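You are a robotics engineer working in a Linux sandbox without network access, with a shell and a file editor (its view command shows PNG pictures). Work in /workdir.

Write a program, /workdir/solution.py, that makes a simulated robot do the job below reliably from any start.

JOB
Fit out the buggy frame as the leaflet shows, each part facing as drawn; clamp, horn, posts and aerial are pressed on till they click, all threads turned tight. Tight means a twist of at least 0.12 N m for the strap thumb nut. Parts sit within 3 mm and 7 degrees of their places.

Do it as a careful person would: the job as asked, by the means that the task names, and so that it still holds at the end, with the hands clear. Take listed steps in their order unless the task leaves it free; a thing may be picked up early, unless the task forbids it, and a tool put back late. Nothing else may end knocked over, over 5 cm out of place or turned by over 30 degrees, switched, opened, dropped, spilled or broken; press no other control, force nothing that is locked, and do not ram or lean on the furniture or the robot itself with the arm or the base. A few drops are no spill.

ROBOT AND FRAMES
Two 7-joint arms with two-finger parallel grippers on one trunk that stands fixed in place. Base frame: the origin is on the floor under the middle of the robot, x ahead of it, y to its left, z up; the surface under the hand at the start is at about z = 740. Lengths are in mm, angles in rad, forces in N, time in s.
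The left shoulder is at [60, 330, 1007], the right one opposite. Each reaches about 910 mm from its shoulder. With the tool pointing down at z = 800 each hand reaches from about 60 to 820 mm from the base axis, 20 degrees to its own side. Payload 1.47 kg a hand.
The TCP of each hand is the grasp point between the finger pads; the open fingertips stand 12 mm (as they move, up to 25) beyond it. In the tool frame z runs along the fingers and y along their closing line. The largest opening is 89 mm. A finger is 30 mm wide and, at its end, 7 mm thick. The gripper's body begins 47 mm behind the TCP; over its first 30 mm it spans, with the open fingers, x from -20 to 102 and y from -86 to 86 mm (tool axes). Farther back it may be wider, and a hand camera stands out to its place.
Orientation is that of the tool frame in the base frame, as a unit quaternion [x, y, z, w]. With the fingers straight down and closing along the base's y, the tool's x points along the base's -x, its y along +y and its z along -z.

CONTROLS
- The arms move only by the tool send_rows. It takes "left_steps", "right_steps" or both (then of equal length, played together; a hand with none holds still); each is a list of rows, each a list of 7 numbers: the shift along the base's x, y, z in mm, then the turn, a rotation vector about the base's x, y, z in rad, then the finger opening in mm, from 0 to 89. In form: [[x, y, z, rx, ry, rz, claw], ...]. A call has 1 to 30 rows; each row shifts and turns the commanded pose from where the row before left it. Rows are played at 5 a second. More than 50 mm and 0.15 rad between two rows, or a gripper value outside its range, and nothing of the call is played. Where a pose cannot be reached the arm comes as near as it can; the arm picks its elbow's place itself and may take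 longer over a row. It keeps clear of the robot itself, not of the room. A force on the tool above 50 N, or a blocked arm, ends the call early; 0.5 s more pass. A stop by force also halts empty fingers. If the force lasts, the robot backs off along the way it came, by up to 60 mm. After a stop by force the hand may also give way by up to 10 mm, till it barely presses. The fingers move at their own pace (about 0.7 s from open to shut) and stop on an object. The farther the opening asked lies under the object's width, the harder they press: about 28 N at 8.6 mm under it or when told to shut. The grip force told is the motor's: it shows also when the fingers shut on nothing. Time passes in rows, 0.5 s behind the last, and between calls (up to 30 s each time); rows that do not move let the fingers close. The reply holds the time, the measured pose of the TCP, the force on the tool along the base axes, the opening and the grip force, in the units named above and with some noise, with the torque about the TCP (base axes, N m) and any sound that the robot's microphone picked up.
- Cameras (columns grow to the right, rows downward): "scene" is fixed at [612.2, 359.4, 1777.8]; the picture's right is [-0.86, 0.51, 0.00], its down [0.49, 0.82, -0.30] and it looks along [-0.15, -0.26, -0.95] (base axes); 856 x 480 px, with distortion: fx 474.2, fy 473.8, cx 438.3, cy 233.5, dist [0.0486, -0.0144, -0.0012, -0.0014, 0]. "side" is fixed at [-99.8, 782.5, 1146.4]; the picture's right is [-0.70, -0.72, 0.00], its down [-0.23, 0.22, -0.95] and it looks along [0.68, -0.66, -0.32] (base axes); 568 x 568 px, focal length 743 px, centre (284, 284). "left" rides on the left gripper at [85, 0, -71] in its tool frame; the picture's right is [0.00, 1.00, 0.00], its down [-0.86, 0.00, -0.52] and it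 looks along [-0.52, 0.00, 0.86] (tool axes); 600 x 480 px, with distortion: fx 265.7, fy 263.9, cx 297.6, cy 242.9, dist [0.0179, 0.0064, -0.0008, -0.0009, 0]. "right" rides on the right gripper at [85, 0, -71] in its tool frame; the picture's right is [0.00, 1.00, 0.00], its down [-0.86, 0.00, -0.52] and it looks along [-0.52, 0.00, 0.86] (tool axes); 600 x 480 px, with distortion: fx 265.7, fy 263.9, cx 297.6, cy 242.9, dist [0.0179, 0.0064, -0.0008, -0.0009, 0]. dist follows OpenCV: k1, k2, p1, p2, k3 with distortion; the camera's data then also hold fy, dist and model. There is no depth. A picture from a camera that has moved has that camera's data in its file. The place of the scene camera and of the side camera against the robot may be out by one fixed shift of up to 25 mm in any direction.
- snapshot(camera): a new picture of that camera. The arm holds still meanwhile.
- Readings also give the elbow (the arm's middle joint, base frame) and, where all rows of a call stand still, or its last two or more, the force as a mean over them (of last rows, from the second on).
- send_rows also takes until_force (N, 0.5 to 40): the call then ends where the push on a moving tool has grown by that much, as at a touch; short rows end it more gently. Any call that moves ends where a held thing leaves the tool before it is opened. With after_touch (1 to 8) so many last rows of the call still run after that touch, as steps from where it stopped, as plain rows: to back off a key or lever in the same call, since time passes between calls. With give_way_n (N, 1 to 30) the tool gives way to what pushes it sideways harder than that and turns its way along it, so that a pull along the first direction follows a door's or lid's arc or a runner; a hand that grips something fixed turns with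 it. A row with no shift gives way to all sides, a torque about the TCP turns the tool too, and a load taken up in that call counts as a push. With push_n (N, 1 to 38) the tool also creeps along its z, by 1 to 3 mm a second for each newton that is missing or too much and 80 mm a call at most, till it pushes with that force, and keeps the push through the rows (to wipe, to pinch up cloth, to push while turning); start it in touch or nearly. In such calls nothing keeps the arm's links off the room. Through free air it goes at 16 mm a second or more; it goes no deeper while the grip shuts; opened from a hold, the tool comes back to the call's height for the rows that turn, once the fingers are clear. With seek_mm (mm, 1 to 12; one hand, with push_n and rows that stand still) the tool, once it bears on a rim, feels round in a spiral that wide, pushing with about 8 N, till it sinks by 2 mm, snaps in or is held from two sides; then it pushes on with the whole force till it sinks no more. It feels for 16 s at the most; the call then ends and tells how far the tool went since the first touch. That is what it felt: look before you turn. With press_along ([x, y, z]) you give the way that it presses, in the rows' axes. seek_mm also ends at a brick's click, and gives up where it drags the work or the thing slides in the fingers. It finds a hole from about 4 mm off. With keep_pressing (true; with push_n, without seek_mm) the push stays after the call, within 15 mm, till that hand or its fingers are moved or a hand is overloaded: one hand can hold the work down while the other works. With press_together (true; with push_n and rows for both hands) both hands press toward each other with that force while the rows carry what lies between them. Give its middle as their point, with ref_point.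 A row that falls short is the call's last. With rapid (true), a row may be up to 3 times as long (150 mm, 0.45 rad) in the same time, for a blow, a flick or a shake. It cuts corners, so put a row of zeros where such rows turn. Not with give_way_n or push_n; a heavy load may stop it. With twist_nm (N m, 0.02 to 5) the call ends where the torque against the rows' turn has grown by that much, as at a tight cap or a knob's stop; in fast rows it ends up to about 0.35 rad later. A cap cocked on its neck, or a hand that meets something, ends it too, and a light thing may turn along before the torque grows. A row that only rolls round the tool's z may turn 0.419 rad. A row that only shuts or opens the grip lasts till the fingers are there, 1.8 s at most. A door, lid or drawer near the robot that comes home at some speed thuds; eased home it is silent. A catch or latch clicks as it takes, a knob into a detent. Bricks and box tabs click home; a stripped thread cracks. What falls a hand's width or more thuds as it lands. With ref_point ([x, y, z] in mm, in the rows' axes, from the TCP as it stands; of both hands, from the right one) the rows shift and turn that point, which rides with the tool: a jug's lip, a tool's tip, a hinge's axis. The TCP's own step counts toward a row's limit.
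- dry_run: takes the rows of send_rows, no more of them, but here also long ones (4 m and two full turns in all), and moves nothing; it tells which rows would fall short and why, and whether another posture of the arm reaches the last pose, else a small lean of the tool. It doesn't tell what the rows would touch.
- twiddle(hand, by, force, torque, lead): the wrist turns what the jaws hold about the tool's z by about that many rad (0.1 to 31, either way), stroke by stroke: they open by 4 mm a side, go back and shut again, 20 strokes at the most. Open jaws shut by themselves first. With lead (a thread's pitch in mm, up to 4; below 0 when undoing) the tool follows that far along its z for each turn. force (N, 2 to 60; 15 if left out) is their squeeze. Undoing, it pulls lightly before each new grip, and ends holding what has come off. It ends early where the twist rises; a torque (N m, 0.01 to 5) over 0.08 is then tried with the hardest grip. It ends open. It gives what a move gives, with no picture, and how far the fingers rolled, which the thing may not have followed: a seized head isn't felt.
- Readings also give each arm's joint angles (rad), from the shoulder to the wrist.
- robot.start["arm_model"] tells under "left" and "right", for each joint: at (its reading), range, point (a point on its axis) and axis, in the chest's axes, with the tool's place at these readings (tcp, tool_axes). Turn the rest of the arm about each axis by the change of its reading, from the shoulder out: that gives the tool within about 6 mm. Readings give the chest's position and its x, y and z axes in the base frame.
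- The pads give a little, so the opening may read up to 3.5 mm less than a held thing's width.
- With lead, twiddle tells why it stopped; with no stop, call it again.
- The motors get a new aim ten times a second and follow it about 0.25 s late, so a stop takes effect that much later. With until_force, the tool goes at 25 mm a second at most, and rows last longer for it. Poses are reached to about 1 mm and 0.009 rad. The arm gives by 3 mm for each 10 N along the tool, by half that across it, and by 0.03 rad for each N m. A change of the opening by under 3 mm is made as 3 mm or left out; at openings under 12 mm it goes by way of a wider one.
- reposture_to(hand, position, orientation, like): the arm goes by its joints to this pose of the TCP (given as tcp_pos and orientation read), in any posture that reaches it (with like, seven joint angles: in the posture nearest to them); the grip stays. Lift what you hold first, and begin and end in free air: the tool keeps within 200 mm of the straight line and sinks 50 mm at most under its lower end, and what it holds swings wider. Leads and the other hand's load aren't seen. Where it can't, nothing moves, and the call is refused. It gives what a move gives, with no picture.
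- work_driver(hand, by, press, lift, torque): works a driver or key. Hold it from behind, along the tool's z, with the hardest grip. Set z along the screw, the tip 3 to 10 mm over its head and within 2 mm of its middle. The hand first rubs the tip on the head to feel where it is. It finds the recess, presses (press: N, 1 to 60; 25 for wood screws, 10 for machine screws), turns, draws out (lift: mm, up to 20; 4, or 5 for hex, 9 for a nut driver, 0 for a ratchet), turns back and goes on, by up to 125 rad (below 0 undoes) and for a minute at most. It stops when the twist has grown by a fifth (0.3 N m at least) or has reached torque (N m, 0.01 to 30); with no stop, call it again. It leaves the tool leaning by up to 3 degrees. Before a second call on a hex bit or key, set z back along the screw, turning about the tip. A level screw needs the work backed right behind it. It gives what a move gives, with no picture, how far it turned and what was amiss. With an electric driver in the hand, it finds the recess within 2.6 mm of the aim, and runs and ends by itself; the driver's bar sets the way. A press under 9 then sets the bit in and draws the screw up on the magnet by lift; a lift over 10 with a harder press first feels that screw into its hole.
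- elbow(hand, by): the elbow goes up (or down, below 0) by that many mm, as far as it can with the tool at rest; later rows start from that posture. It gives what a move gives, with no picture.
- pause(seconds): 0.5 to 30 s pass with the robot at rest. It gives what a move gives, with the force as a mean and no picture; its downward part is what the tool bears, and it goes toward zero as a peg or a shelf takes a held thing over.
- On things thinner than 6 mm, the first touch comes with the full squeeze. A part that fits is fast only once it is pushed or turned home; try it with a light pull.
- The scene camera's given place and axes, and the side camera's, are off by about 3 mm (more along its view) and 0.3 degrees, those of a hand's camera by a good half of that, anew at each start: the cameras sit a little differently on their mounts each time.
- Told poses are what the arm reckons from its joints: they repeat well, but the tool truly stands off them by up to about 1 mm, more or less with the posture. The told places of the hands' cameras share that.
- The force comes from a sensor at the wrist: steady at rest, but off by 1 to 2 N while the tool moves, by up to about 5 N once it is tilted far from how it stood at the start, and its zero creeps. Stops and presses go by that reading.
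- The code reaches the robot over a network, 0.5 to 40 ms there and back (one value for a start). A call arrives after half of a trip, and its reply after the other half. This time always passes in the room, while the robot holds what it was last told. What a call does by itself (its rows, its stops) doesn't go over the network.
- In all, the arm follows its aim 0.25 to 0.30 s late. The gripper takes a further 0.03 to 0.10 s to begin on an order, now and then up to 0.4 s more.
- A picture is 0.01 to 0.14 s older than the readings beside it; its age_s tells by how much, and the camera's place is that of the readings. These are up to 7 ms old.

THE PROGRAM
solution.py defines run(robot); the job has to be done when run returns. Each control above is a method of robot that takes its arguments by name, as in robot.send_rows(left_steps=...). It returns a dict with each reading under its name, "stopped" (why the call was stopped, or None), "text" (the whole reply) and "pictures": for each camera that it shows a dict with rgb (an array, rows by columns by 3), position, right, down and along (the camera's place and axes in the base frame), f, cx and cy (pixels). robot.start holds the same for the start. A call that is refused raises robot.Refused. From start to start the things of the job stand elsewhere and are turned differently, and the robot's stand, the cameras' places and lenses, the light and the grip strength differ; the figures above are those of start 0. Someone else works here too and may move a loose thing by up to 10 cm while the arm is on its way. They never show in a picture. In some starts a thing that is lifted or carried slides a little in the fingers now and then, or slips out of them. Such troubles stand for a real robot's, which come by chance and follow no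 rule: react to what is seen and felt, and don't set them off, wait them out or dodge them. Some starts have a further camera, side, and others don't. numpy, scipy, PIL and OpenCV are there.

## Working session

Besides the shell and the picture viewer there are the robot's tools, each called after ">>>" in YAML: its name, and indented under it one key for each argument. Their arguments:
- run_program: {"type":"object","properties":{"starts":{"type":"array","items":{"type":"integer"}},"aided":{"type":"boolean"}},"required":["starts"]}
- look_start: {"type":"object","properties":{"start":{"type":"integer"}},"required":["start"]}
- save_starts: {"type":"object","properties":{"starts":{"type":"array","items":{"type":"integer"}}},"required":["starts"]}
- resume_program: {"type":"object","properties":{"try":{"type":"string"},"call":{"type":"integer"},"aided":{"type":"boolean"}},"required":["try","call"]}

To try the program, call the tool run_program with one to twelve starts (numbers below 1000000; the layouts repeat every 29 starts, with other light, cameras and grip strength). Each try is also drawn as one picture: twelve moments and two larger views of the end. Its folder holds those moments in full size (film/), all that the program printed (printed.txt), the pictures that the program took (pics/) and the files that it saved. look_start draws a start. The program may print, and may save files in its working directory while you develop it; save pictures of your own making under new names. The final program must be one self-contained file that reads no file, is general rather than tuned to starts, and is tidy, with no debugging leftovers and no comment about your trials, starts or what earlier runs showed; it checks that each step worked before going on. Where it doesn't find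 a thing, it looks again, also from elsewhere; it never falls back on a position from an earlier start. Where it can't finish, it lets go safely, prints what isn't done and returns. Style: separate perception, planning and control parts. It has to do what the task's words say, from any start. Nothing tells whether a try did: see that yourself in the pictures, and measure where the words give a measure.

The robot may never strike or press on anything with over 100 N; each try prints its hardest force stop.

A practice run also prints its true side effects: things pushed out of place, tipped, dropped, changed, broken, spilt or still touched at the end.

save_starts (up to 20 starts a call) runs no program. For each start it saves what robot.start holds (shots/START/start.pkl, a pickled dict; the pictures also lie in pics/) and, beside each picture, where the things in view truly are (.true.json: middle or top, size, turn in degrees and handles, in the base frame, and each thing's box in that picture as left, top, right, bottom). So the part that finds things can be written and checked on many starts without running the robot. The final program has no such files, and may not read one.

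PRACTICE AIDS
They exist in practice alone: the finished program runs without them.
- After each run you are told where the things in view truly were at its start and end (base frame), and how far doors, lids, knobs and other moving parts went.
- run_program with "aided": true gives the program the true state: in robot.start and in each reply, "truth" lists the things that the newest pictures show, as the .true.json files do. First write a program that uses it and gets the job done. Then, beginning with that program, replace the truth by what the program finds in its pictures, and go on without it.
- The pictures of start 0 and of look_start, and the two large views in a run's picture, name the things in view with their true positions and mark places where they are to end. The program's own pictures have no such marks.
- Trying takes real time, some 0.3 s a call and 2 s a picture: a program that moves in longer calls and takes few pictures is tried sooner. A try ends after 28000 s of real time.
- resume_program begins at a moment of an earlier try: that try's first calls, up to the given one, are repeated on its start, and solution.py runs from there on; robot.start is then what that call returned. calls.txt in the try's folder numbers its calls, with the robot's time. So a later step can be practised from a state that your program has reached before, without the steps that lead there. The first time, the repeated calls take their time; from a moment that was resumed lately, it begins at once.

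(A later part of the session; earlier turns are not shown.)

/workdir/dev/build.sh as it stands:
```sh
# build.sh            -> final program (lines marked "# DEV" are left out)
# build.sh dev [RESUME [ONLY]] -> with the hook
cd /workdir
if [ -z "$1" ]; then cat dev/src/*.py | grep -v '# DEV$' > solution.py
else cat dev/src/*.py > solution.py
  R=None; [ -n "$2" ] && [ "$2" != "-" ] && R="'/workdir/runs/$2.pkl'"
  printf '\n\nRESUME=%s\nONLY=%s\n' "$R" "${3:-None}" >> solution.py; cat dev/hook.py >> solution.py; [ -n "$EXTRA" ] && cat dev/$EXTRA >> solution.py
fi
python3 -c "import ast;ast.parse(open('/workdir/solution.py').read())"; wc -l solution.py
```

```bash
cd /workdir; for r in 055 059 060 061 062 063; do echo "$r: $(ls -d runs/${r}_start* | wc -l) starts, motor-not-home: $(cat runs/${r}_start*/printed.txt | grep -c 'motor is not home'), horn-not-home: $(cat runs/${r}_start*/printed.txt | grep -c 'horn is not home'), frame-not: $(cat runs/${r}_start*/printed.txt | grep -c 'frame is not where')"; done; for d in runs/055_start* runs/059_start* runs/062_start*; do echo -n "${d##*start}: "; grep -a -A14 '^== motor' $d/log.txt | grep -a -o 'seated .*' | head -1; done; for s in 243 252 244; do echo "### $s"; grep -a -A22 '^== horn' runs/063_start$s/log.txt | cut -c1-300 | sed '/^== clamp/,$d' | head -40; done
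```

```text
055: 6 starts, motor-not-home: 2, horn-not-home: 0, frame-not: 0
059: 6 starts, motor-not-home: 4, horn-not-home: 0, frame-not: 0
060: 10 starts, motor-not-home: 6, horn-not-home: 8, frame-not: 0
061: 12 starts, motor-not-home: 7, horn-not-home: 2, frame-not: 3
062: 5 starts, motor-not-home: 4, horn-not-home: 2, frame-not: 0
063: 4 starts, motor-not-home: 5, horn-not-home: 2, frame-not: 1
223: seated 0.77 -0.3 1.0 0.1 | 0.0 0.0 0.0; TRUE [ 0.1 -0.4  0. ] tilt 101/90 yaw -90.0/90
225: seated 0.59 -0.0 -1.9 0.0 | 0.0 -0.0 0.1; TRUE [-1.3  1.4  0.1] tilt 166/90 yaw -90.0/90
226: 229: seated 0.72 1.4 -1.1 -0.0 | 0.0 -0.0 -0.3; TRUE [ 0.2 -0.1  0.2] tilt 11/90 yaw -90.0/90
231: seated 0.80 -3.1 -0.3 -0.1 | -0.0 -0.0 0.0; TRUE [ 0.2 -1.7  0.2] tilt 11/90 yaw -90.0/90
232: seated 0.75 2.8 -0.1 0.0 | 0.0 -0.0 0.1; TRUE [0.8 0.3 0.3] tilt 11/90 yaw -90.0/90
211: seated 0.70 3.4 -1.9 0.0 | 0.0 0.0 -0.3; TRUE [-0.1  0.4  0.5] tilt 11/90 yaw -90.0/90
217: seated 0.71 3.5 0.4 -0.1 | 0.0 -0.0 -0.2; TRUE [ 0.3 -0.2  0.4] tilt 11/90 yaw -90.0/90
224: seated 0.73 -2.6 0.2 -0.1 | -0.0 0.0 0.3; TRUE [-0.6 -1.  -0.1] tilt 11/90 yaw -90.0/90
227: seated 0.81 0.3 -0.2 -0.2 | -0.0 -0.0 -0.1; TRUE [-0.1  0.1  0.2] tilt 11/90 yaw -90.0/90
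228: seated 0.78 0.0 0.3 -0.1 | -0.0 0.0 0.1; TRUE [-0.7 -1.2  0.1] tilt 79/90 yaw -90.0/90
230: seated 0.64 -2.1 -1.7 0.0 | 0.0 0.0 0.1; TRUE [ 0.1 -0.3 -0.5] tilt 11/90 yaw -90.0/90
237: seated 0.81 -3.0 -0.1 0.1 | 0.0 -0.0 -0.2; TRUE [ 0.4 -0.7  1. ] tilt 11/90 yaw -90.0/90
243: seated 0.64 0.2 -0.6 -0.0 | -0.0 -0.0 2.4; TRUE [ 0.  -2.3  2.8] tilt 12/90 yaw -89.0/92
249: seated 0.82 3.1 -0.8 0.1 | 0.0 -0.0 0.0; TRUE [ 0.2 -0.5 -0.2] tilt 11/90 yaw -90.0/90
252: seated 0.54 -3.4 -2.7 0.0 | 0.0 0.0 0.6; TRUE [0.1 0.9 0.1] tilt 11/90 yaw -90.0/91
254: seated 0.64 -3.1 -1.4 -0.0 | 0.0 -0.0 0.3; TRUE [ 0.4  0.6 -0.2] tilt 10/90 yaw -90.0/90
### 243
== horn: right w31.8 last False square True cost 12.5 t=302.3 [0, 67] grip 31.9 False
weight 0.1 #54 held 0.85 0.1 0.2 0.0 | -0.2 -0.4 0.3; TRUE [ 0.5 -1.  -0. ] tilt 90/91 yaw 14.0/96
#55 held 0.80 -0.2 -0.0 0.0 | -0.0 1.0 0.0; TRUE [ 0.7 -0.1  0.5] tilt 22/22 yaw 90.0/90
put [-0.2  0.5 -0.4]
#56 #57 rests 0.84 [-0.12  0.34  0.93] TRUE [ 0.  -0.3  1. ] tilt 23/21 yaw 90.0/89
#58 lying 0.80 -0.4 -0.8 0.0 | -0.0 0.0 -1.0; TRUE [0.4 0.5 1. ] tilt 23/21 yaw 90.0/88
== horn: right w13.9 last True square True cost 5.1 t=364.3 [21, 0] grip 14.5 True
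weight 0.3 #59 held 0.75 -0.4 0.2 -0.0 | 0.2 0.2 -1.0; TRUE [-0.  -0.   1.1] tilt 21/21 yaw 90.0/88
#60 frame 0.49 -0.1 0.0 -0.1 | 0.1 -0.0 0.1; held 0.88 0.1 0.2 0.0 | 0.1 0.2 -0.8; TRUE [1.  0.6 1. ] tilt 5/0 yaw -87.0/-89
sag 0.0 #61 frame 0.43 -0.4 0.4 0.0 | 0.0 0.0 0.1; held 0.70 0.2 -0.0 0.0 | -0.1 -0.4 0.3; TRUE [1.1 1.  1.4] tilt 5/0 yaw -88.0/-91
#62 frame 0.44 0.4 0.0 -0.0 | 0.0 -0.0 -0.1; held 0.73 0.0 -0.0 -0.0 | 0.0 -0.0 -0.1; TRUE [ 0.7 -0.1  1.6] tilt 5/0 yaw -88.0/-90
over [ 0.5 -0.1] down [0.1 0.  1.2]
(5N -0.1) (9N -0.6) (12N -0.8) press [ 0.3  0.  -0.8] [-2.8, 1.1, 11.7] False
#63 frame 0.61 -0.5 -0.0 0.2 | -0.0 0.0 -0.0; seated 0.77 0.7 1.9 0.0 | -0.0 -0.0 -8.3; TRUE [0.3 0.2 0.9] tilt 5/0 yaw -98.0/-98
#64 seated 0.78 0.9 1.7 0.0 | -0.0 -0.0 -8.3; TRUE [0.1 0.3 0.9] tilt 5/0 yaw -98.0/-98
#65 frame 0.73 0.4 -0.7 -0.4 | 0.0 0.0 0.2; TRUE [0.1 0.3 0.9] tilt 5/0 yaw -98.0/-98

!! horn: the horn is not home (call 260)
#66 #67 studied 0.84 0.1 0.3 2.1 | -4.4 -3.5 0.5; TRUE [-0.1  0.2 -1.2] tilt 5/6 yaw -98.0/-98
#68 lying 0.67 0.9 0.5 -0.0 | 0.0 0.0 -1.2; TRUE [-1.  -0.3 -1.2] tilt 5/6 yaw -98.0/-99
== horn: right w13.9 last True square True cost 1.8 t=413.6 [6, 0] grip 14.1 False
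weight 0.4 #69 held 0.62 0.4 0.0 0.0 | 0.2 -0.6 -0.7; TRUE [-1.4 -0.2 -1.3] tilt 5/5 yaw -98.0/-99
#70 frame 0.50 0.0 0.5 0.2 | 0.0 -0.0 -0.2; held 0.62 -0.0 0.4 0.0 | 0.0 3.2 -0.2; TRUE [-1.6  0.1 -1.3] tilt 1/3 yaw -89.0/-90
sag 0.0 #71 frame 0.43 -0.0 -0.2 0.0 | 0.0 0.0 0.1; held 0.45 -0.2 0.0 -0.0 | -0.1 -3.0 0.3; TRUE [-1.3  0.2 -1.4] tilt 1/3 yaw -89.0/-91
#72 frame 0.46 0.1 0.0 -0.0 | 0.0 -0.0 -0.1; held 0.50 0.1 -0.0 0.0 | -0.0 -0.1 -0.0; TRUE [-0.6  0.1 -1.4] tilt 1/0 yaw -89.0/-90
#73 frame 0.47 -0.1 0.4 0.0 | 0.0 -0.0 0.0; held 0.56 -0.0 0.0 0.0 | 0.0 0.6 0.0; TRUE [-1.2 -0.  -1.5] tilt 2/1 yaw -89.0/-90
over [ 0.4 -0.6] down [0.6 0.  3.4]
(4N -0.1) (8N -0.2) (12N -0.4) press [ 0.5  0.1 -0.4] [-2.0, -0.2, 12.3] False
#74 frame 0.59 -0.3 -0.3 0.4 | 0.0 0.0 -0.1; seated 0.66 0.4 0.8 0.0 | -0.0 -0.0 1.3; TRUE [ 0.2  0.6 -1.1] tilt 0/0 yaw -90.0/-89
on crown [ 0.2 -0.2  1.8]
(5N -0.3) (9N -0.5) (12N -0.6) (16N -0.7) (19N -1.5 click) (23N -1.6 click) press [ 0.5 -0.2 -1.6] [-2.4, -0.4, 22.8] True
#75 frame 0.74 1.7 0.2 -0.4 | -0.1 -0.0 0.1; TRUE [-1.1  0.2  1.3] tilt 0/0 yaw -90.0/-90
<<state5 call 310 clock 458.4 real 458 cpu 64>>
#76 lying 0.59 1.6 0.3 -0.1 | -0.0 0.0 -0.0; TRUE [ 0.5 -0.4  0.3] tilt 90/90 yaw -1.0/-1
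### 252
== horn: right w31.8 last False square True cost 12.2 t=322.8 [0, 67] grip 32.1 False
weight 0.3 #59 held 0.76 -0.8 0.2 0.0 | -0.1 0.3 -0.0; TRUE [ 1.6 -0.1  0.4] tilt 90/90 yaw -30.0/53
#60 held 0.81 -0.1 -0.0 0.0 | 0.0 0.4 -0.0; TRUE [ 1.4 -0.7  1.1] tilt 23/22 yaw 120.0/120
put [ 0.7 -0.  -0.5]
#61 #62 rests 0.78 [0.12 0.31 0.94] TRUE [ 0.3  0.5 -2. ] tilt 23/20 yaw 122.0/124
#63 lying 0.77 0.6 -0.1 -0.0 | 0.0 -0.0 -1.0; TRUE [-0.3  0.5 -2. ] tilt 23/20 yaw 122.0/123
== horn: left w13.9 last True square True cost 4.3 t=367.3 [20, 0] grip 14.0 False
weight -0.1 #64 held 0.69 0.6 0.1 -0.0 | 0.0 -0.3 -0.4; TRUE [-0.6  0.5 -2. ] tilt 22/19 yaw 122.0/123
#65 frame 0.42 -0.6 -0.4 -0.2 | -0.0 0.0 0.0; held 0.73 0.1 0.1 -0.0 | 0.0 -1.1 0.2; TRUE [-1.2  0.2 -1.8] tilt 3/1 yaw -90.0/-90
sag 0.6 #66 frame 0.35 0.5 0.1 -0.0 | 0.0 -0.0 -0.0; held 0.48 0.1 -0.5 0.0 | -0.1 1.8 0.2; TRUE [-1.8 -0.3 -1.4] tilt 4/2 yaw -89.0/-90
#67 frame 0.36 -0.3 -0.1 -0.0 | -0.0 -0.0 -0.1; held 0.49 -0.1 0.5 -0.0 | 0.1 -0.4 -0.3; TRUE [-1.5 -0.2 -1.3] tilt 3/0 yaw -89.0/-90
#68 frame 0.37 -0.1 0.1 0.0 | 0.0 0.0 0.1; held 0.49 -0.1 0.0 0.0 | -0.0 0.0 0.1; TRUE [-1.4 -0.  -1.8] tilt 3/0 yaw -90.0/-90
over [0.7 0.7] down [ 0.2 -0.5  3.4]
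(4N -0.1) (7N -0.2) (11N -0.3) press [ 0.4 -0.2 -0.3] [0.2, 0.3, 10.6] False
#69 frame 0.49 -0.2 0.3 -0.3 | -0.0 0.0 -0.0; seated 0.78 2.5 -2.3 -0.0 | -0.0 -0.0 18.6; TRUE [-1.   0.3 -0.4] tilt 0/0 yaw -71.0/-72
#70 seated 0.76 2.0 -2.6 -0.0 | -0.0 -0.0 18.8; TRUE [-0.4  0.4 -0.4] tilt 0/0 yaw -71.0/-71
#71 frame 0.58 0.5 -0.8 0.0 | 0.0 0.1 0.1; TRUE [-0.4  0.4 -0.4] tilt 0/0 yaw -71.0/-71

!! horn: the horn is not home (call 280)
#72 #73 studied 0.68 0.2 -0.1 -0.0 | -0.0 -0.0 1.0; TRUE [-0.6  0.6 -0.4] tilt 0/0 yaw -71.0/-70
#74 lying 0.78 -0.9 1.1 0.0 | 0.0 -0.0 -0.7; TRUE [ 0.3 -0.5 -0.4] tilt 0/0 yaw -71.0/-71
== horn: right w13.9 last True square True cost 2.8 t=423.9 [0, 0] grip 14.0 False
weight 0.0 #75 held 0.73 -0.2 -0.0 0.0 | -0.2 -1.0 0.2; TRUE [ 0.2 -0.7 -0.4] tilt 0/0 yaw -71.0/-71
#76 frame 0.52 -1.1 1.2 0.1 | -0.0 -0.0 0.3; held 0.58 0.0 0.2 -0.0 | 0.3 0.7 -0.6; TRUE [ 0.7 -0.6 -0.4] tilt 1/1 yaw -89.0/-89
sag -1.7 #77 frame 0.39 -0.5 -0.0 -0.0 | -0.0 -0.0 -0.0; held 0.51 0.1 0.1 0.0 | -0.0 -0.3 0.2; TRUE [-0.1 -0.9 -0.7] tilt 0/0 yaw -90.0/-90
over [0.3 0.1] down [0.9 0.2 2.5]
(4N -0.1) (9N -0.2) press [ 0.2  0.  -0.2] [-1.3, -1.7, 8.9] False
#78 frame 0.56 0.3 -0.2 0.1 | -0.1 0.0 -0.0; seated 0.66 0.4 0.8 0.0 | -0.0 -0.0 -0.9; TRUE [ 0.1 -0.6 -0.2] tilt 0/0 yaw -90.0/-91
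on crown [-0.1  0.4  1.4]
(4N -0.1) (8N -0.2) (12N -0.3) (16N -0.2) (19N -0.2) (24N -0.3) (27N -0.3) (29N -0.4) (32N -1.5 click) (35N -1.5 click) press [ 0.6 -0.4 -1.5] [-2.8, -5.5, 34.6] True
#79 frame 0.75 0.6 -0.6 0.1 | -0.1 0.0 0.1; TRUE [0.9 0.8 1.2] tilt 0/0 yaw -90.0/-90
<<state5 call 331 clock 467.3 real 481 cpu 74>>
#80 lying 0.71 -1.5 2.8 -0.2 | -0.0 -0.0 -0.0; TRUE [ 1.7 -1.4  0.4] tilt 90/90 yaw -83.0/-83
### 244
== horn: left w31.8 last False square True cost 25.2 t=311.8 [0, 67] grip 32.0 False
weight 0.3 #52 held 0.83 -0.7 0.1 0.0 | -0.1 1.1 0.2; TRUE [0.1 0.8 0.6] tilt 90/89 yaw -137.0/-55
#53 held 0.76 0.7 0.0 -0.0 | 0.1 -1.7 -0.2; TRUE [-0.2 -0.6  0.2] tilt 24/24 yaw -29.0/-30
put [ 0.2  0.7 -1.9]
#54 #55 rests 0.82 [-0.11  0.36  0.93] TRUE [-0.  -0.8  0.6] tilt 23/22 yaw -31.0/-31
#56 lying 0.79 0.2 0.8 -0.0 | -0.0 0.0 -1.7; TRUE [-0.2 -1.5  0.6] tilt 23/22 yaw -31.0/-33
== horn: left w13.9 last True square True cost 3.7 t=346.9 [22, 0] grip 13.9 False
weight 0.2 #57 held 0.69 0.1 -0.0 0.0 | 0.1 0.9 -0.1; TRUE [-0.4 -1.6  0.2] tilt 22/21 yaw -31.0/-33
#58 frame 0.22 6.2 -4.3 0.0 | -0.1 0.0 0.3; #59 found frame 0.56 13.1 -4.1 0.1 | -0.0 0.1 0.3; 
!! horn: the frame is not where it was (call 241)
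still 13.9 #60 frame 0.68 0.2 -0.4 -0.4 | -0.1 -0.1 0.0; held 0.80 -0.0 1.4 -0.1 | -0.6 -1.3 -9.2; TRUE [-0.4  0.   0.8] tilt 1/1 yaw -80.0/-80
sag 0.1 #61 frame 0.62 0.2 -0.1 0.0 | 0.0 -0.0 -0.1; held 0.89 0.5 0.0 -0.4 | -0.3 1.0 -0.1; TRUE [0.5 0.1 0. ] tilt 1/1 yaw -89.0/-90
over [ 0.  -0.4] down [-0.4  0.1  2.3]
(4N -0.1) (8N -0.2) (11N -0.3) press [ 0.2 -0.3 -0.3] [-0.9, 1.4, 11.2] False
#62 frame 0.67 -0.2 -0.2 0.0 | 0.2 0.0 0.1; seated 0.80 0.0 -0.0 -0.0 | -0.0 0.0 0.2; TRUE [ 0.4 -0.6  0.2] tilt 0/0 yaw -89.0/-89
on crown [-0.  -0.8  2.3]
(4N -0.1) (7N -0.2) (11N -0.3) (14N -0.4) (17N -0.5) (21N -0.9) (24N -0.9) (28N -1.0) (32N -1.1) (33N -1.8 click) (35N -1.8 click) press [ 0.  -0.1 -1.8] [-3.9, 4.3, 34.6] True
#63 frame 0.69 -0.1 -0.5 0.1 | 0.1 0.0 0.0; TRUE [0.5 0.8 1.3] tilt 0/0 yaw -89.0/-89
<<state5 call 280 clock 401.7 real 410 cpu 58>>
#64 lying 0.68 0.3 -0.3 -0.0 | 0.0 0.0 0.2; TRUE [0.3 0.5 0.3] tilt 90/90 yaw 102.0/103
```

```bash
cd /workdir; sed -n 150,286p dev/src/b_models.py; grep -n "motor" dev/src/b_models.py | head -20
```

```text
                     + [block("black", x, y, 2.9, 6.9, 18, 18.1)
                        for x in (-7.5, -2.5, 2.5, 7.5) for y in (9.5, -9.5)],
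                     "orange", [-Z, Y, X, Z], 2, [((0, 0, 15.5), Y, 30), ((0, 0, 15.5), X, 26)],
                     [((0, 0, 4), Y, 30), ((0, 0, 4), X, 26)], rounding=1.3),
    "controller": Kind([block("green", 0, 0, 34, 32, 0, 16.5)]
                       + [block("steel", 0, 4.06 * k, 28, 1.5, 16.5, 23) for k in range(-3, 4)],
                       "green", [-Z, Y, X, Z], 2, [((0, 0, 15.5), Y, 32), ((0, 0, 15.5), X, 34)],
                       [((0, 0, 5), Y, 32), ((0, 0, 5), X, 34)], rounding=0.4),
    "motor": Kind([peg("steel", 0, 0, -24.5, 16, 18, sides=32), peg("red", 0, 0, 16, 24.5, 18, sides=32),
                   peg("brass", 0, 0, -37.5, -30.5, 5.5, sides=12)],
                  "steel", [-X, Z], ROUND, [((0, 0, 0), Y, 36)], rounding=0.9, weight=1.8),
    "pack": Kind([block("yellow", 0, 0, 119.4, 46, 0, 23), block("black", 0, 0, 99.6, 29.8, 23, 23.1)]
                 + [block("black", x, 0, 6.3, 46, 0, 23) for x in (62.85, -62.85)],
                 "yellow", [-Z, Y, Z, X], 2, [((0, 0, 17), Y, 46)],
                 [((0, 0, 11.5), Z, 23), ((-30, 0, 17), Y, 46), ((-30, 0, 6), Y, 46), ((-30, 0, 11.5), Z, 23)],
                 rounding=0.8, weight=3.4),
    "horn": Kind([peg("red", 0, 0, 0, 12.3, 6.9, sides=24), box("red", -3, 3, -24.6, -5, 7.7, 11.9),
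                  peg("steel", 0, 0, 12.3, 13.8, 2.2, sides=10, sharp=False),
                  peg("steel", 0, -20.8, 11.9, 16.5, 1.9, sides=8, sharp=False), hole(0, 0, 0, 3.3)],
                 "red", [(1, -0.156, 0), (-1, -0.156, 0), -Z, (0, -0.4, -0.917), (0, 0.13, 1)], 1,
                 [((0, 0, 10), X, 13.9), ((-1.3, -8.8, 9.8), (0.154, 0.988, 0), 31.8),
                  ((1.3, -8.8, 9.8), (-0.154, 0.988, 0), 31.8), ((0, 0, 6.9), Z, 13.8)],
                 [((0, 0, 3), X, 13.9), ((0, -8.8, 8.5), (0, 1, -0.13), 32.6)],
                 spacing=1.0, usual=3, rounding=0.5, two_faced=True),
    "clamp": Kind([block("yellow", 0, 0, 15.6, 59.6, 37.6, 45.7)]
                  + [block("yellow", 0, y, 15.6, 7.6, 0.3, 37.6) for y in (26, -26)],
                  "yellow", [X, -Z, Z, Y], 2,
                  [((0, 0, 34), Y, 59.6), ((0, 0, 41), X, 15.6), ((0, 0, 41.6), Z, 8.1)],
                  [((0, 0, 18), Y, 59.6), ((-4, 0, 22), Y, 59.6)]),
    "buffer": Kind([slab("black", mirrored([(22.8, 8), (19, 25.6), (8.9, 44.9), (-7.1, 61.8), (-18, 61.8)]), 0, 17.8),
                    hole(0, 28, 17.8, 3.5), hole(0, -28, 17.8, 3.5)],
                   "black", [-Z, -X], 1, [((2.4, 0, 10), X, 40.8)], [((16, 0, 8.9), Z, 17.8)]),
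    "strap": Kind([slab("white", chamfered(88, 9, 4), 0, 5.2), block("white", 0, 0, 51, 7.2, 5.2, 17.5),
                   hole(78, 0, 5.2, 3), hole(-78, 0, 5.2, 3)],
                  "white", [-Z, (0, 1, 0.44), Z], 2, [((0, 0, 14.5), Y, 7.2), ((0, 0, 14.5), X, 51)],
                  [((44, -7, 2.6), Z, 5.2), ((0, 0, 2.6), Y, 18)]),
    "brace": Kind([slab("white", chamfered(12, 45, 5), 0, 4.2), block("white", 0, 0, 7, 26.8, 4.2, 15.5),
                   hole(0, 28, 4.2, 3.5), hole(0, -28, 4.2, 3.5)],
                  "white", [-Z, (1, 0, 0.75), Z], 2, [((0, 0, 13.4), X, 7), ((0, 0, 13.4), Y, 26.8)],
                  [((-9, 32, 2.1), Z, 4.2), ((0, 0, 2.1), X, 24)]),
    "nut": Kind([peg("red", 0, 0, 3, 11.5, 10.9, sides=28), peg("red", 0, 0, 0, 3, 7), hole(0, 0, 11.5, 2.8),
                 hole(0, 0, 0, 2.8)], "red", [-Z, Z, X], ROUND, [((0, 0, 7.5), Y, 21.8)],
                [((0, 0, 3.5), Y, 21.8)], spacing=1.0, two_faced=True),
    "tall stay": Kind(stay_solids("blue", 52), "blue", [-Z, X, Z], 2, [((0, 0, 40), X, 5)],
                      [((-2.5, 0, 45), Y, 84), ((-2.5, 0, 26), Z, 52), ((0, 0, 10), X, 5)]),
    "short stay": Kind(stay_solids("red", 38), "red", [-Z, X, Z], 2, [((0, 0, 27), X, 5)],
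                       [((-2.5, 0, 31), Y, 84), ((-2.5, 0, 19), Z, 38), ((0, 0, 10), X, 5)]),
    "post": Kind([peg("black", 0, 0, 0, 16.6, 6.9), peg("black", 0, 0, 16.6, 20, 6.9, 3.45),
                  peg("black", 0, 0, 20, 55.3, 3.45, sides=16), peg("black", 0, 0, 55.3, 59.5, 3.45, 2, sides=16)],
                 "black", [-Z, (1, 0, 0.09)], ROUND, [((0, 0, 32), Y, 6.9)], [((0, 0, 9), Y, 13.8)],
                 spacing=1.0),
    "aerial": Kind([peg("lime", 0, 0, 0, 17, 6.2), peg("lime", 0, 0, 17, 21, 6.2, 1.5),
                    peg("lime", 0, 0, 21, 89.6, 1.5, sides=12), peg("black", 0, 0, 89.6, 96.7, 2.4, sides=12)],
                   "lime", [-Z, (1, 0, 0.048)], ROUND, [((0, 0, 33), Y, 3)],
                   [((0, 0, 9), Y, 12.4), ((0, 0, 60), Y, 3)], spacing=1.0),
}


SPLINE = (10, 0, 37.7)
STAYS = ("tall stay", "short stay")
RACKED = STAYS + ("post", "aerial")


@dataclass
class Step:
    """A part's seat in the frame's axes, how far it slides in, and how it is made fast.

    A part with a crown is pressed on that point by the shut fingers, any other one on its shoulder.
    """
    name: str
    seat: np.ndarray
    entry: float
    fastening: str = None
    crown: tuple = None


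STEPS = [
    Step("servo", pose((73, 36, 3.9)), 6.2),
    Step("receiver", pose((30, 36, 3.9)), 6.2),
    Step("controller", pose((-12, 36, 3.9)), 6.2),
    Step("motor", pose((-66, 38, 21.7), np.array([Z, -Y, X]).T), 8.0),
    Step("pack", pose((0, -38, 3.9)), 7.3),
    Step("horn", pose((83, 36, 41.6)), 5.6, "click", (0, 0, 13)),
    Step("clamp", pose((-66, 38, 3.9)), 6.5, "click", (0, 0, 45.7)),
    Step("buffer", pose((186, 0, 3.9)), 31.2),
    Step("strap", pose((0, -38, 27.3)), 12.0),
    Step("brace", pose((186, 0, 21.8)), 13.3),
    Step("nut", pose((78, -38, 32.7)), 7.0, "thread"),
    Step("nut", pose((-78, -38, 32.7)), 7.0, "thread"),
    Step("tall stay", pose((-128.5, 0, 29.9)), 8.2),
    Step("short stay", pose((128.5, 0, 29.9)), 8.2),
    Step("post", pose((186, 28, 26.7)), 8.4, "click"),
    Step("post", pose((186, -28, 26.7)), 8.4, "click"),
    Step("aerial", pose((58, 63, 11.6)), 6.6, "click"),
]


def finger_outline(half_width, tip, cut):
    return [(-half_width, -38), (half_width, -38), (half_width, tip - cut), (half_width - cut, tip),
            (cut - half_width, tip), (-half_width, tip - cut)]


# A finger has its origin at the tip of its pad's face; a knuckle swings about the x axis.
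FINGER = Shape([slab("finger", finger_outline(14.4, -1.8, 1.7), -0.1, 1.9, axis=1),
                slab("finger", finger_outline(15.9, -0.7, 2.4), 1.9, 6.7, axis=1),
                box("finger", -7.9, 7.9, 6.7, 13.6, -45, -9.1)], 1.5)
LINK = Shape([slab("finger", [(4, -39), (15, -39), (44, -70), (40, -80), (20, -66), (4, -50)], -8, 8, axis=0,
                   sharp=False)], 4.0)
KNUCKLE = Shape([box("finger", -15, 15, 0, 62, -7, 7, sharp=False)], 4.0)
PALM = Shape([Solid("white", *[np.array([(x, 50, z), (x, -50, z), (-x, -50, z), (-x, 50, z)], float)
                               for x, z in ((24, -48), (38, -100))], sharp=False)], 4.0)
CASING = Shape([box("white", -40, 40, -48, 48, -185, -100, sharp=False),
                box("black", -56, -30, -17, 17, -121, -83, sharp=False),
                slab("black", [(102, -61), (70, -78), (30, -130), (36, -150), (118, -88)], -19, 19, axis=1,
                     sharp=False)], 5.0)


def fingertip(opening):
    """How far the fingertips stand beyond the TCP."""
    return np.sqrt(55 ** 2 - (opening / 2 - 8.95) ** 2) - 29.6


def gripper_bodies(tool, opening):
    """The two fingers, then the rest of the gripper that its own camera sees."""
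    sides = [tool, tool @ flat_pose(0, 0, 0, np.pi)]
    tips = [side @ pose((0, opening / 2, fingertip(opening))) for side in sides]
    swing = pose((0, 20, -74.5), turn(X * np.arccos((opening / 2 - 8.95) / 55)))
    return ([(FINGER, tip) for tip in tips] + [(LINK, tip) for tip in tips]
            + [(KNUCKLE, side @ swing) for side in sides] + [(PALM, tool)])


def merged(bodies):
    """One shape from several bodies (shape, pose)."""
    return Shape([Solid(s.colour, carry(place, s.bottom), carry(place, s.top), s.sharp)
                  for shape, place in bodies for s in shape.solids], 1.5)


158:    "motor": Kind([peg("steel", 0, 0, -24.5, 16, 18, sides=32), peg("red", 0, 0, 16, 24.5, 18, sides=32),
230:    Step("motor", pose((-66, 38, 21.7), np.array([Z, -Y, X]).T), 8.0),
```

```bash
cd /workdir; bash dev/build.sh; cp solution.py dev/final_v5.py; grep -n 'DEV\|note(\|note_fit\|true_places\|open(\|pickle\|truth' solution.py; awk 'length>120' solution.py | wc -l; python3 -m pyflakes solution.py 2>&1 | head; diff dev/final_v4.py solution.py
```

```text
2561 solution.py
612:    def open(self):
0
python3.13: No module named pyflakes
227,229c227,229
<     "green": ((52, 112, 58), 0.45, 1.6), "orange": ((190, 102, 42), 0.5, 1.4),
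<     "purple": ((105, 68, 145), 0.35, 1.5), "yellow": ((185, 150, 42), 0.45, 1.4),
<     "blue": ((42, 92, 160), 0.4, 1.5), "lime": ((160, 170, 45), 0.5, 1.4),
---
>     "green": ((60, 108, 56), 0.45, 1.6), "orange": ((190, 102, 42), 0.5, 1.4),
>     "purple": ((88, 58, 95), 0.4, 1.9), "yellow": ((185, 150, 42), 0.45, 1.4),
>     "blue": ((48, 86, 140), 0.4, 1.7), "lime": ((160, 170, 45), 0.5, 1.4),
513,514c513
<         self.table = np.array([157.0, 140.0, 108.0])
<         self.window = 0.13
---
>         self.table = None
516,517c515,516
<     def balanced(self, rgb):
<         """The picture with the table top brought to its usual colour."""
---
>     def table_pixels(self, rgb, window):
>         """Pixels of a picture with about the table's hue, or else that colour alone."""
520,525c519,529
<         table = some[(off < self.window) & (some[:, 1] > 70)]
<         if len(table) > 300:
<             brightness = np.median(table[:, 1])
<             if self.window > 0.1:
<                 self.table, self.window = np.median(table, 0), 0.05
<             self.table = self.table * brightness / self.table[1]
---
>         some = some[(off < window) & (some[:, 1] > 70)]
>         return some if len(some) > 300 else self.table[None]
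> 
>     def balanced(self, rgb):
>         """The picture with the table top brought to its usual colour."""
>         if self.table is None:  # the gripper's white body, at the lower edge, gives a first idea of the colour cast
>             white = np.median(rgb[-12:-2, 200:400], (0, 1)) + 1
>             self.table = (153, 140, 115) * white / white[1]
>             for window in (0.1, 0.07, 0.05, 0.05):
>                 self.table = np.median(self.table_pixels(rgb, window), 0)
>         self.table = self.table * np.median(self.table_pixels(rgb, 0.05)[:, 1]) / self.table[1]
890a895
> # How far a fit may shift and turn a thing: one that lies flat, one that leans, one that is held askew.
892a898
> ASKEW = (1.5, 0.8, 0.5, 0.02, 0.05, 0.12), (2.5, 0.8, 2.5, 0.012, 0.15, 0.015)
989c995
<     """Fits a thing that is held at a point between the pads, and may have slid down or tipped there."""
---
>     """Fits a thing that is held at a point between the pads, and may have slid down, tipped or turned there."""
1003c1009,1017
<     return max(choices, key=lambda choice: choice[0])[1]
---
>     best = square = max(choices, key=lambda choice: choice[0])[1]
>     for freedom in ASKEW if square.share < 0.55 else ():
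>         fit = square
>         for _ in range(2):
>             fit = fit_pose(thing.kind.shape, fit.place, [view], freedom, [view.gripper + others], view.tool[:3, :3],
>                            carry(inverse(fit.place), pads), 8)
>         if fit.share > max(best.share, square.share + 0.22) and angle_between(fit.place, square.place) > 0.07:
>             best = fit
>     return best
1172,1173c1186,1188
<         for name in ("frame", "rack", "cradle"):
<             self.find([name], views, self.top, 0.45)
---
>         for frame in self.find(["frame"], views, self.top, 0.45):
>             for name, reach in (("rack", 460), ("cradle", 360)):
>                 self.find([name], views, self.top * ROUGH.around(frame.middle, reach), 0.45)
1245a1261,1265
>     def seems_tilted(self, thing, view):
>         """Whether a view shows a thing much better at another lean than the one that it was fitted with."""
>         free = freely_fitted(thing.name, [thing.place], [view], self.bodies(thing), self.level - 3)
>         return free.score > thing.score + 0.15 and angle_between(free.place, thing.place) > 0.12
> 
1847a1868
>         self.sag = 0.0                              # how much lower the tool is than the arm tells
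1853c1874
<         self.tool = pose(reply[self.side + "_tcp_pos"], orientation.as_matrix())
---
>         self.tool = pose(reply[self.side + "_tcp_pos"] - self.sag * Z, orientation.as_matrix())
2113a2135
>             self.scene.lost[name] = self.scene.lost.get(name, [])[-1:]  # no place stays ruled out
2146a2169,2177
>     def check_height(self, hand, point):
>         """Corrects an arm's told height by the height at which its camera has just seen a point of the frame."""
>         frame = self.scene.named("frame")[0]
>         error = 0.6 * (carry(frame.place, point)[2] - point[2] - self.scene.level)
>         error = np.clip(hand.sag + error, -3, 3) - hand.sag
>         hand.sag += error
>         hand.read(hand.reply)
>         self.scene.move_frame(shifted(frame.place, -error * Z))
> 
2197c2228
<         if self.scene.unsettled(thing):
---
>         if studied := self.scene.unsettled(thing):
2210,2211c2241,2244
<             if (np.linalg.norm(thing.place[:3, 3] - before[:3, 3]) < 12 and angle_between(thing.place, before) < 0.2
<                     and Terrain(self.scene, thing).room(leg.source @ leg.grip, leg.width)):
---
>             if not studied and (studied := self.scene.seems_tilted(thing, view)):
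>                 self.study(thing)
>             elif (np.linalg.norm(thing.place[:3, 3] - before[:3, 3]) < 12 and angle_between(thing.place, before) < 0.2
>                   and Terrain(self.scene, thing).room(leg.source @ leg.grip, leg.width)):
2297a2331,2332
>         if play > 1:
>             self.check_height(hand, step.seat[:3, 3])
2392c2427
<         for least in (0.5, 0.0):
---
>         for last in (False, True):
2396,2398c2431,2434
<             if seen and thing.score > least and off < most_off and twist < 0.075 and lean < most_lean:
<                 return True
<             if least:
---
>             if seen and off < most_off and twist < 0.075 and lean < most_lean:
>                 if last or (thing.score > 0.5 and (step.crown or not self.scene.seems_tilted(thing, views[0]))):
>                     return True
>             if not last:
```

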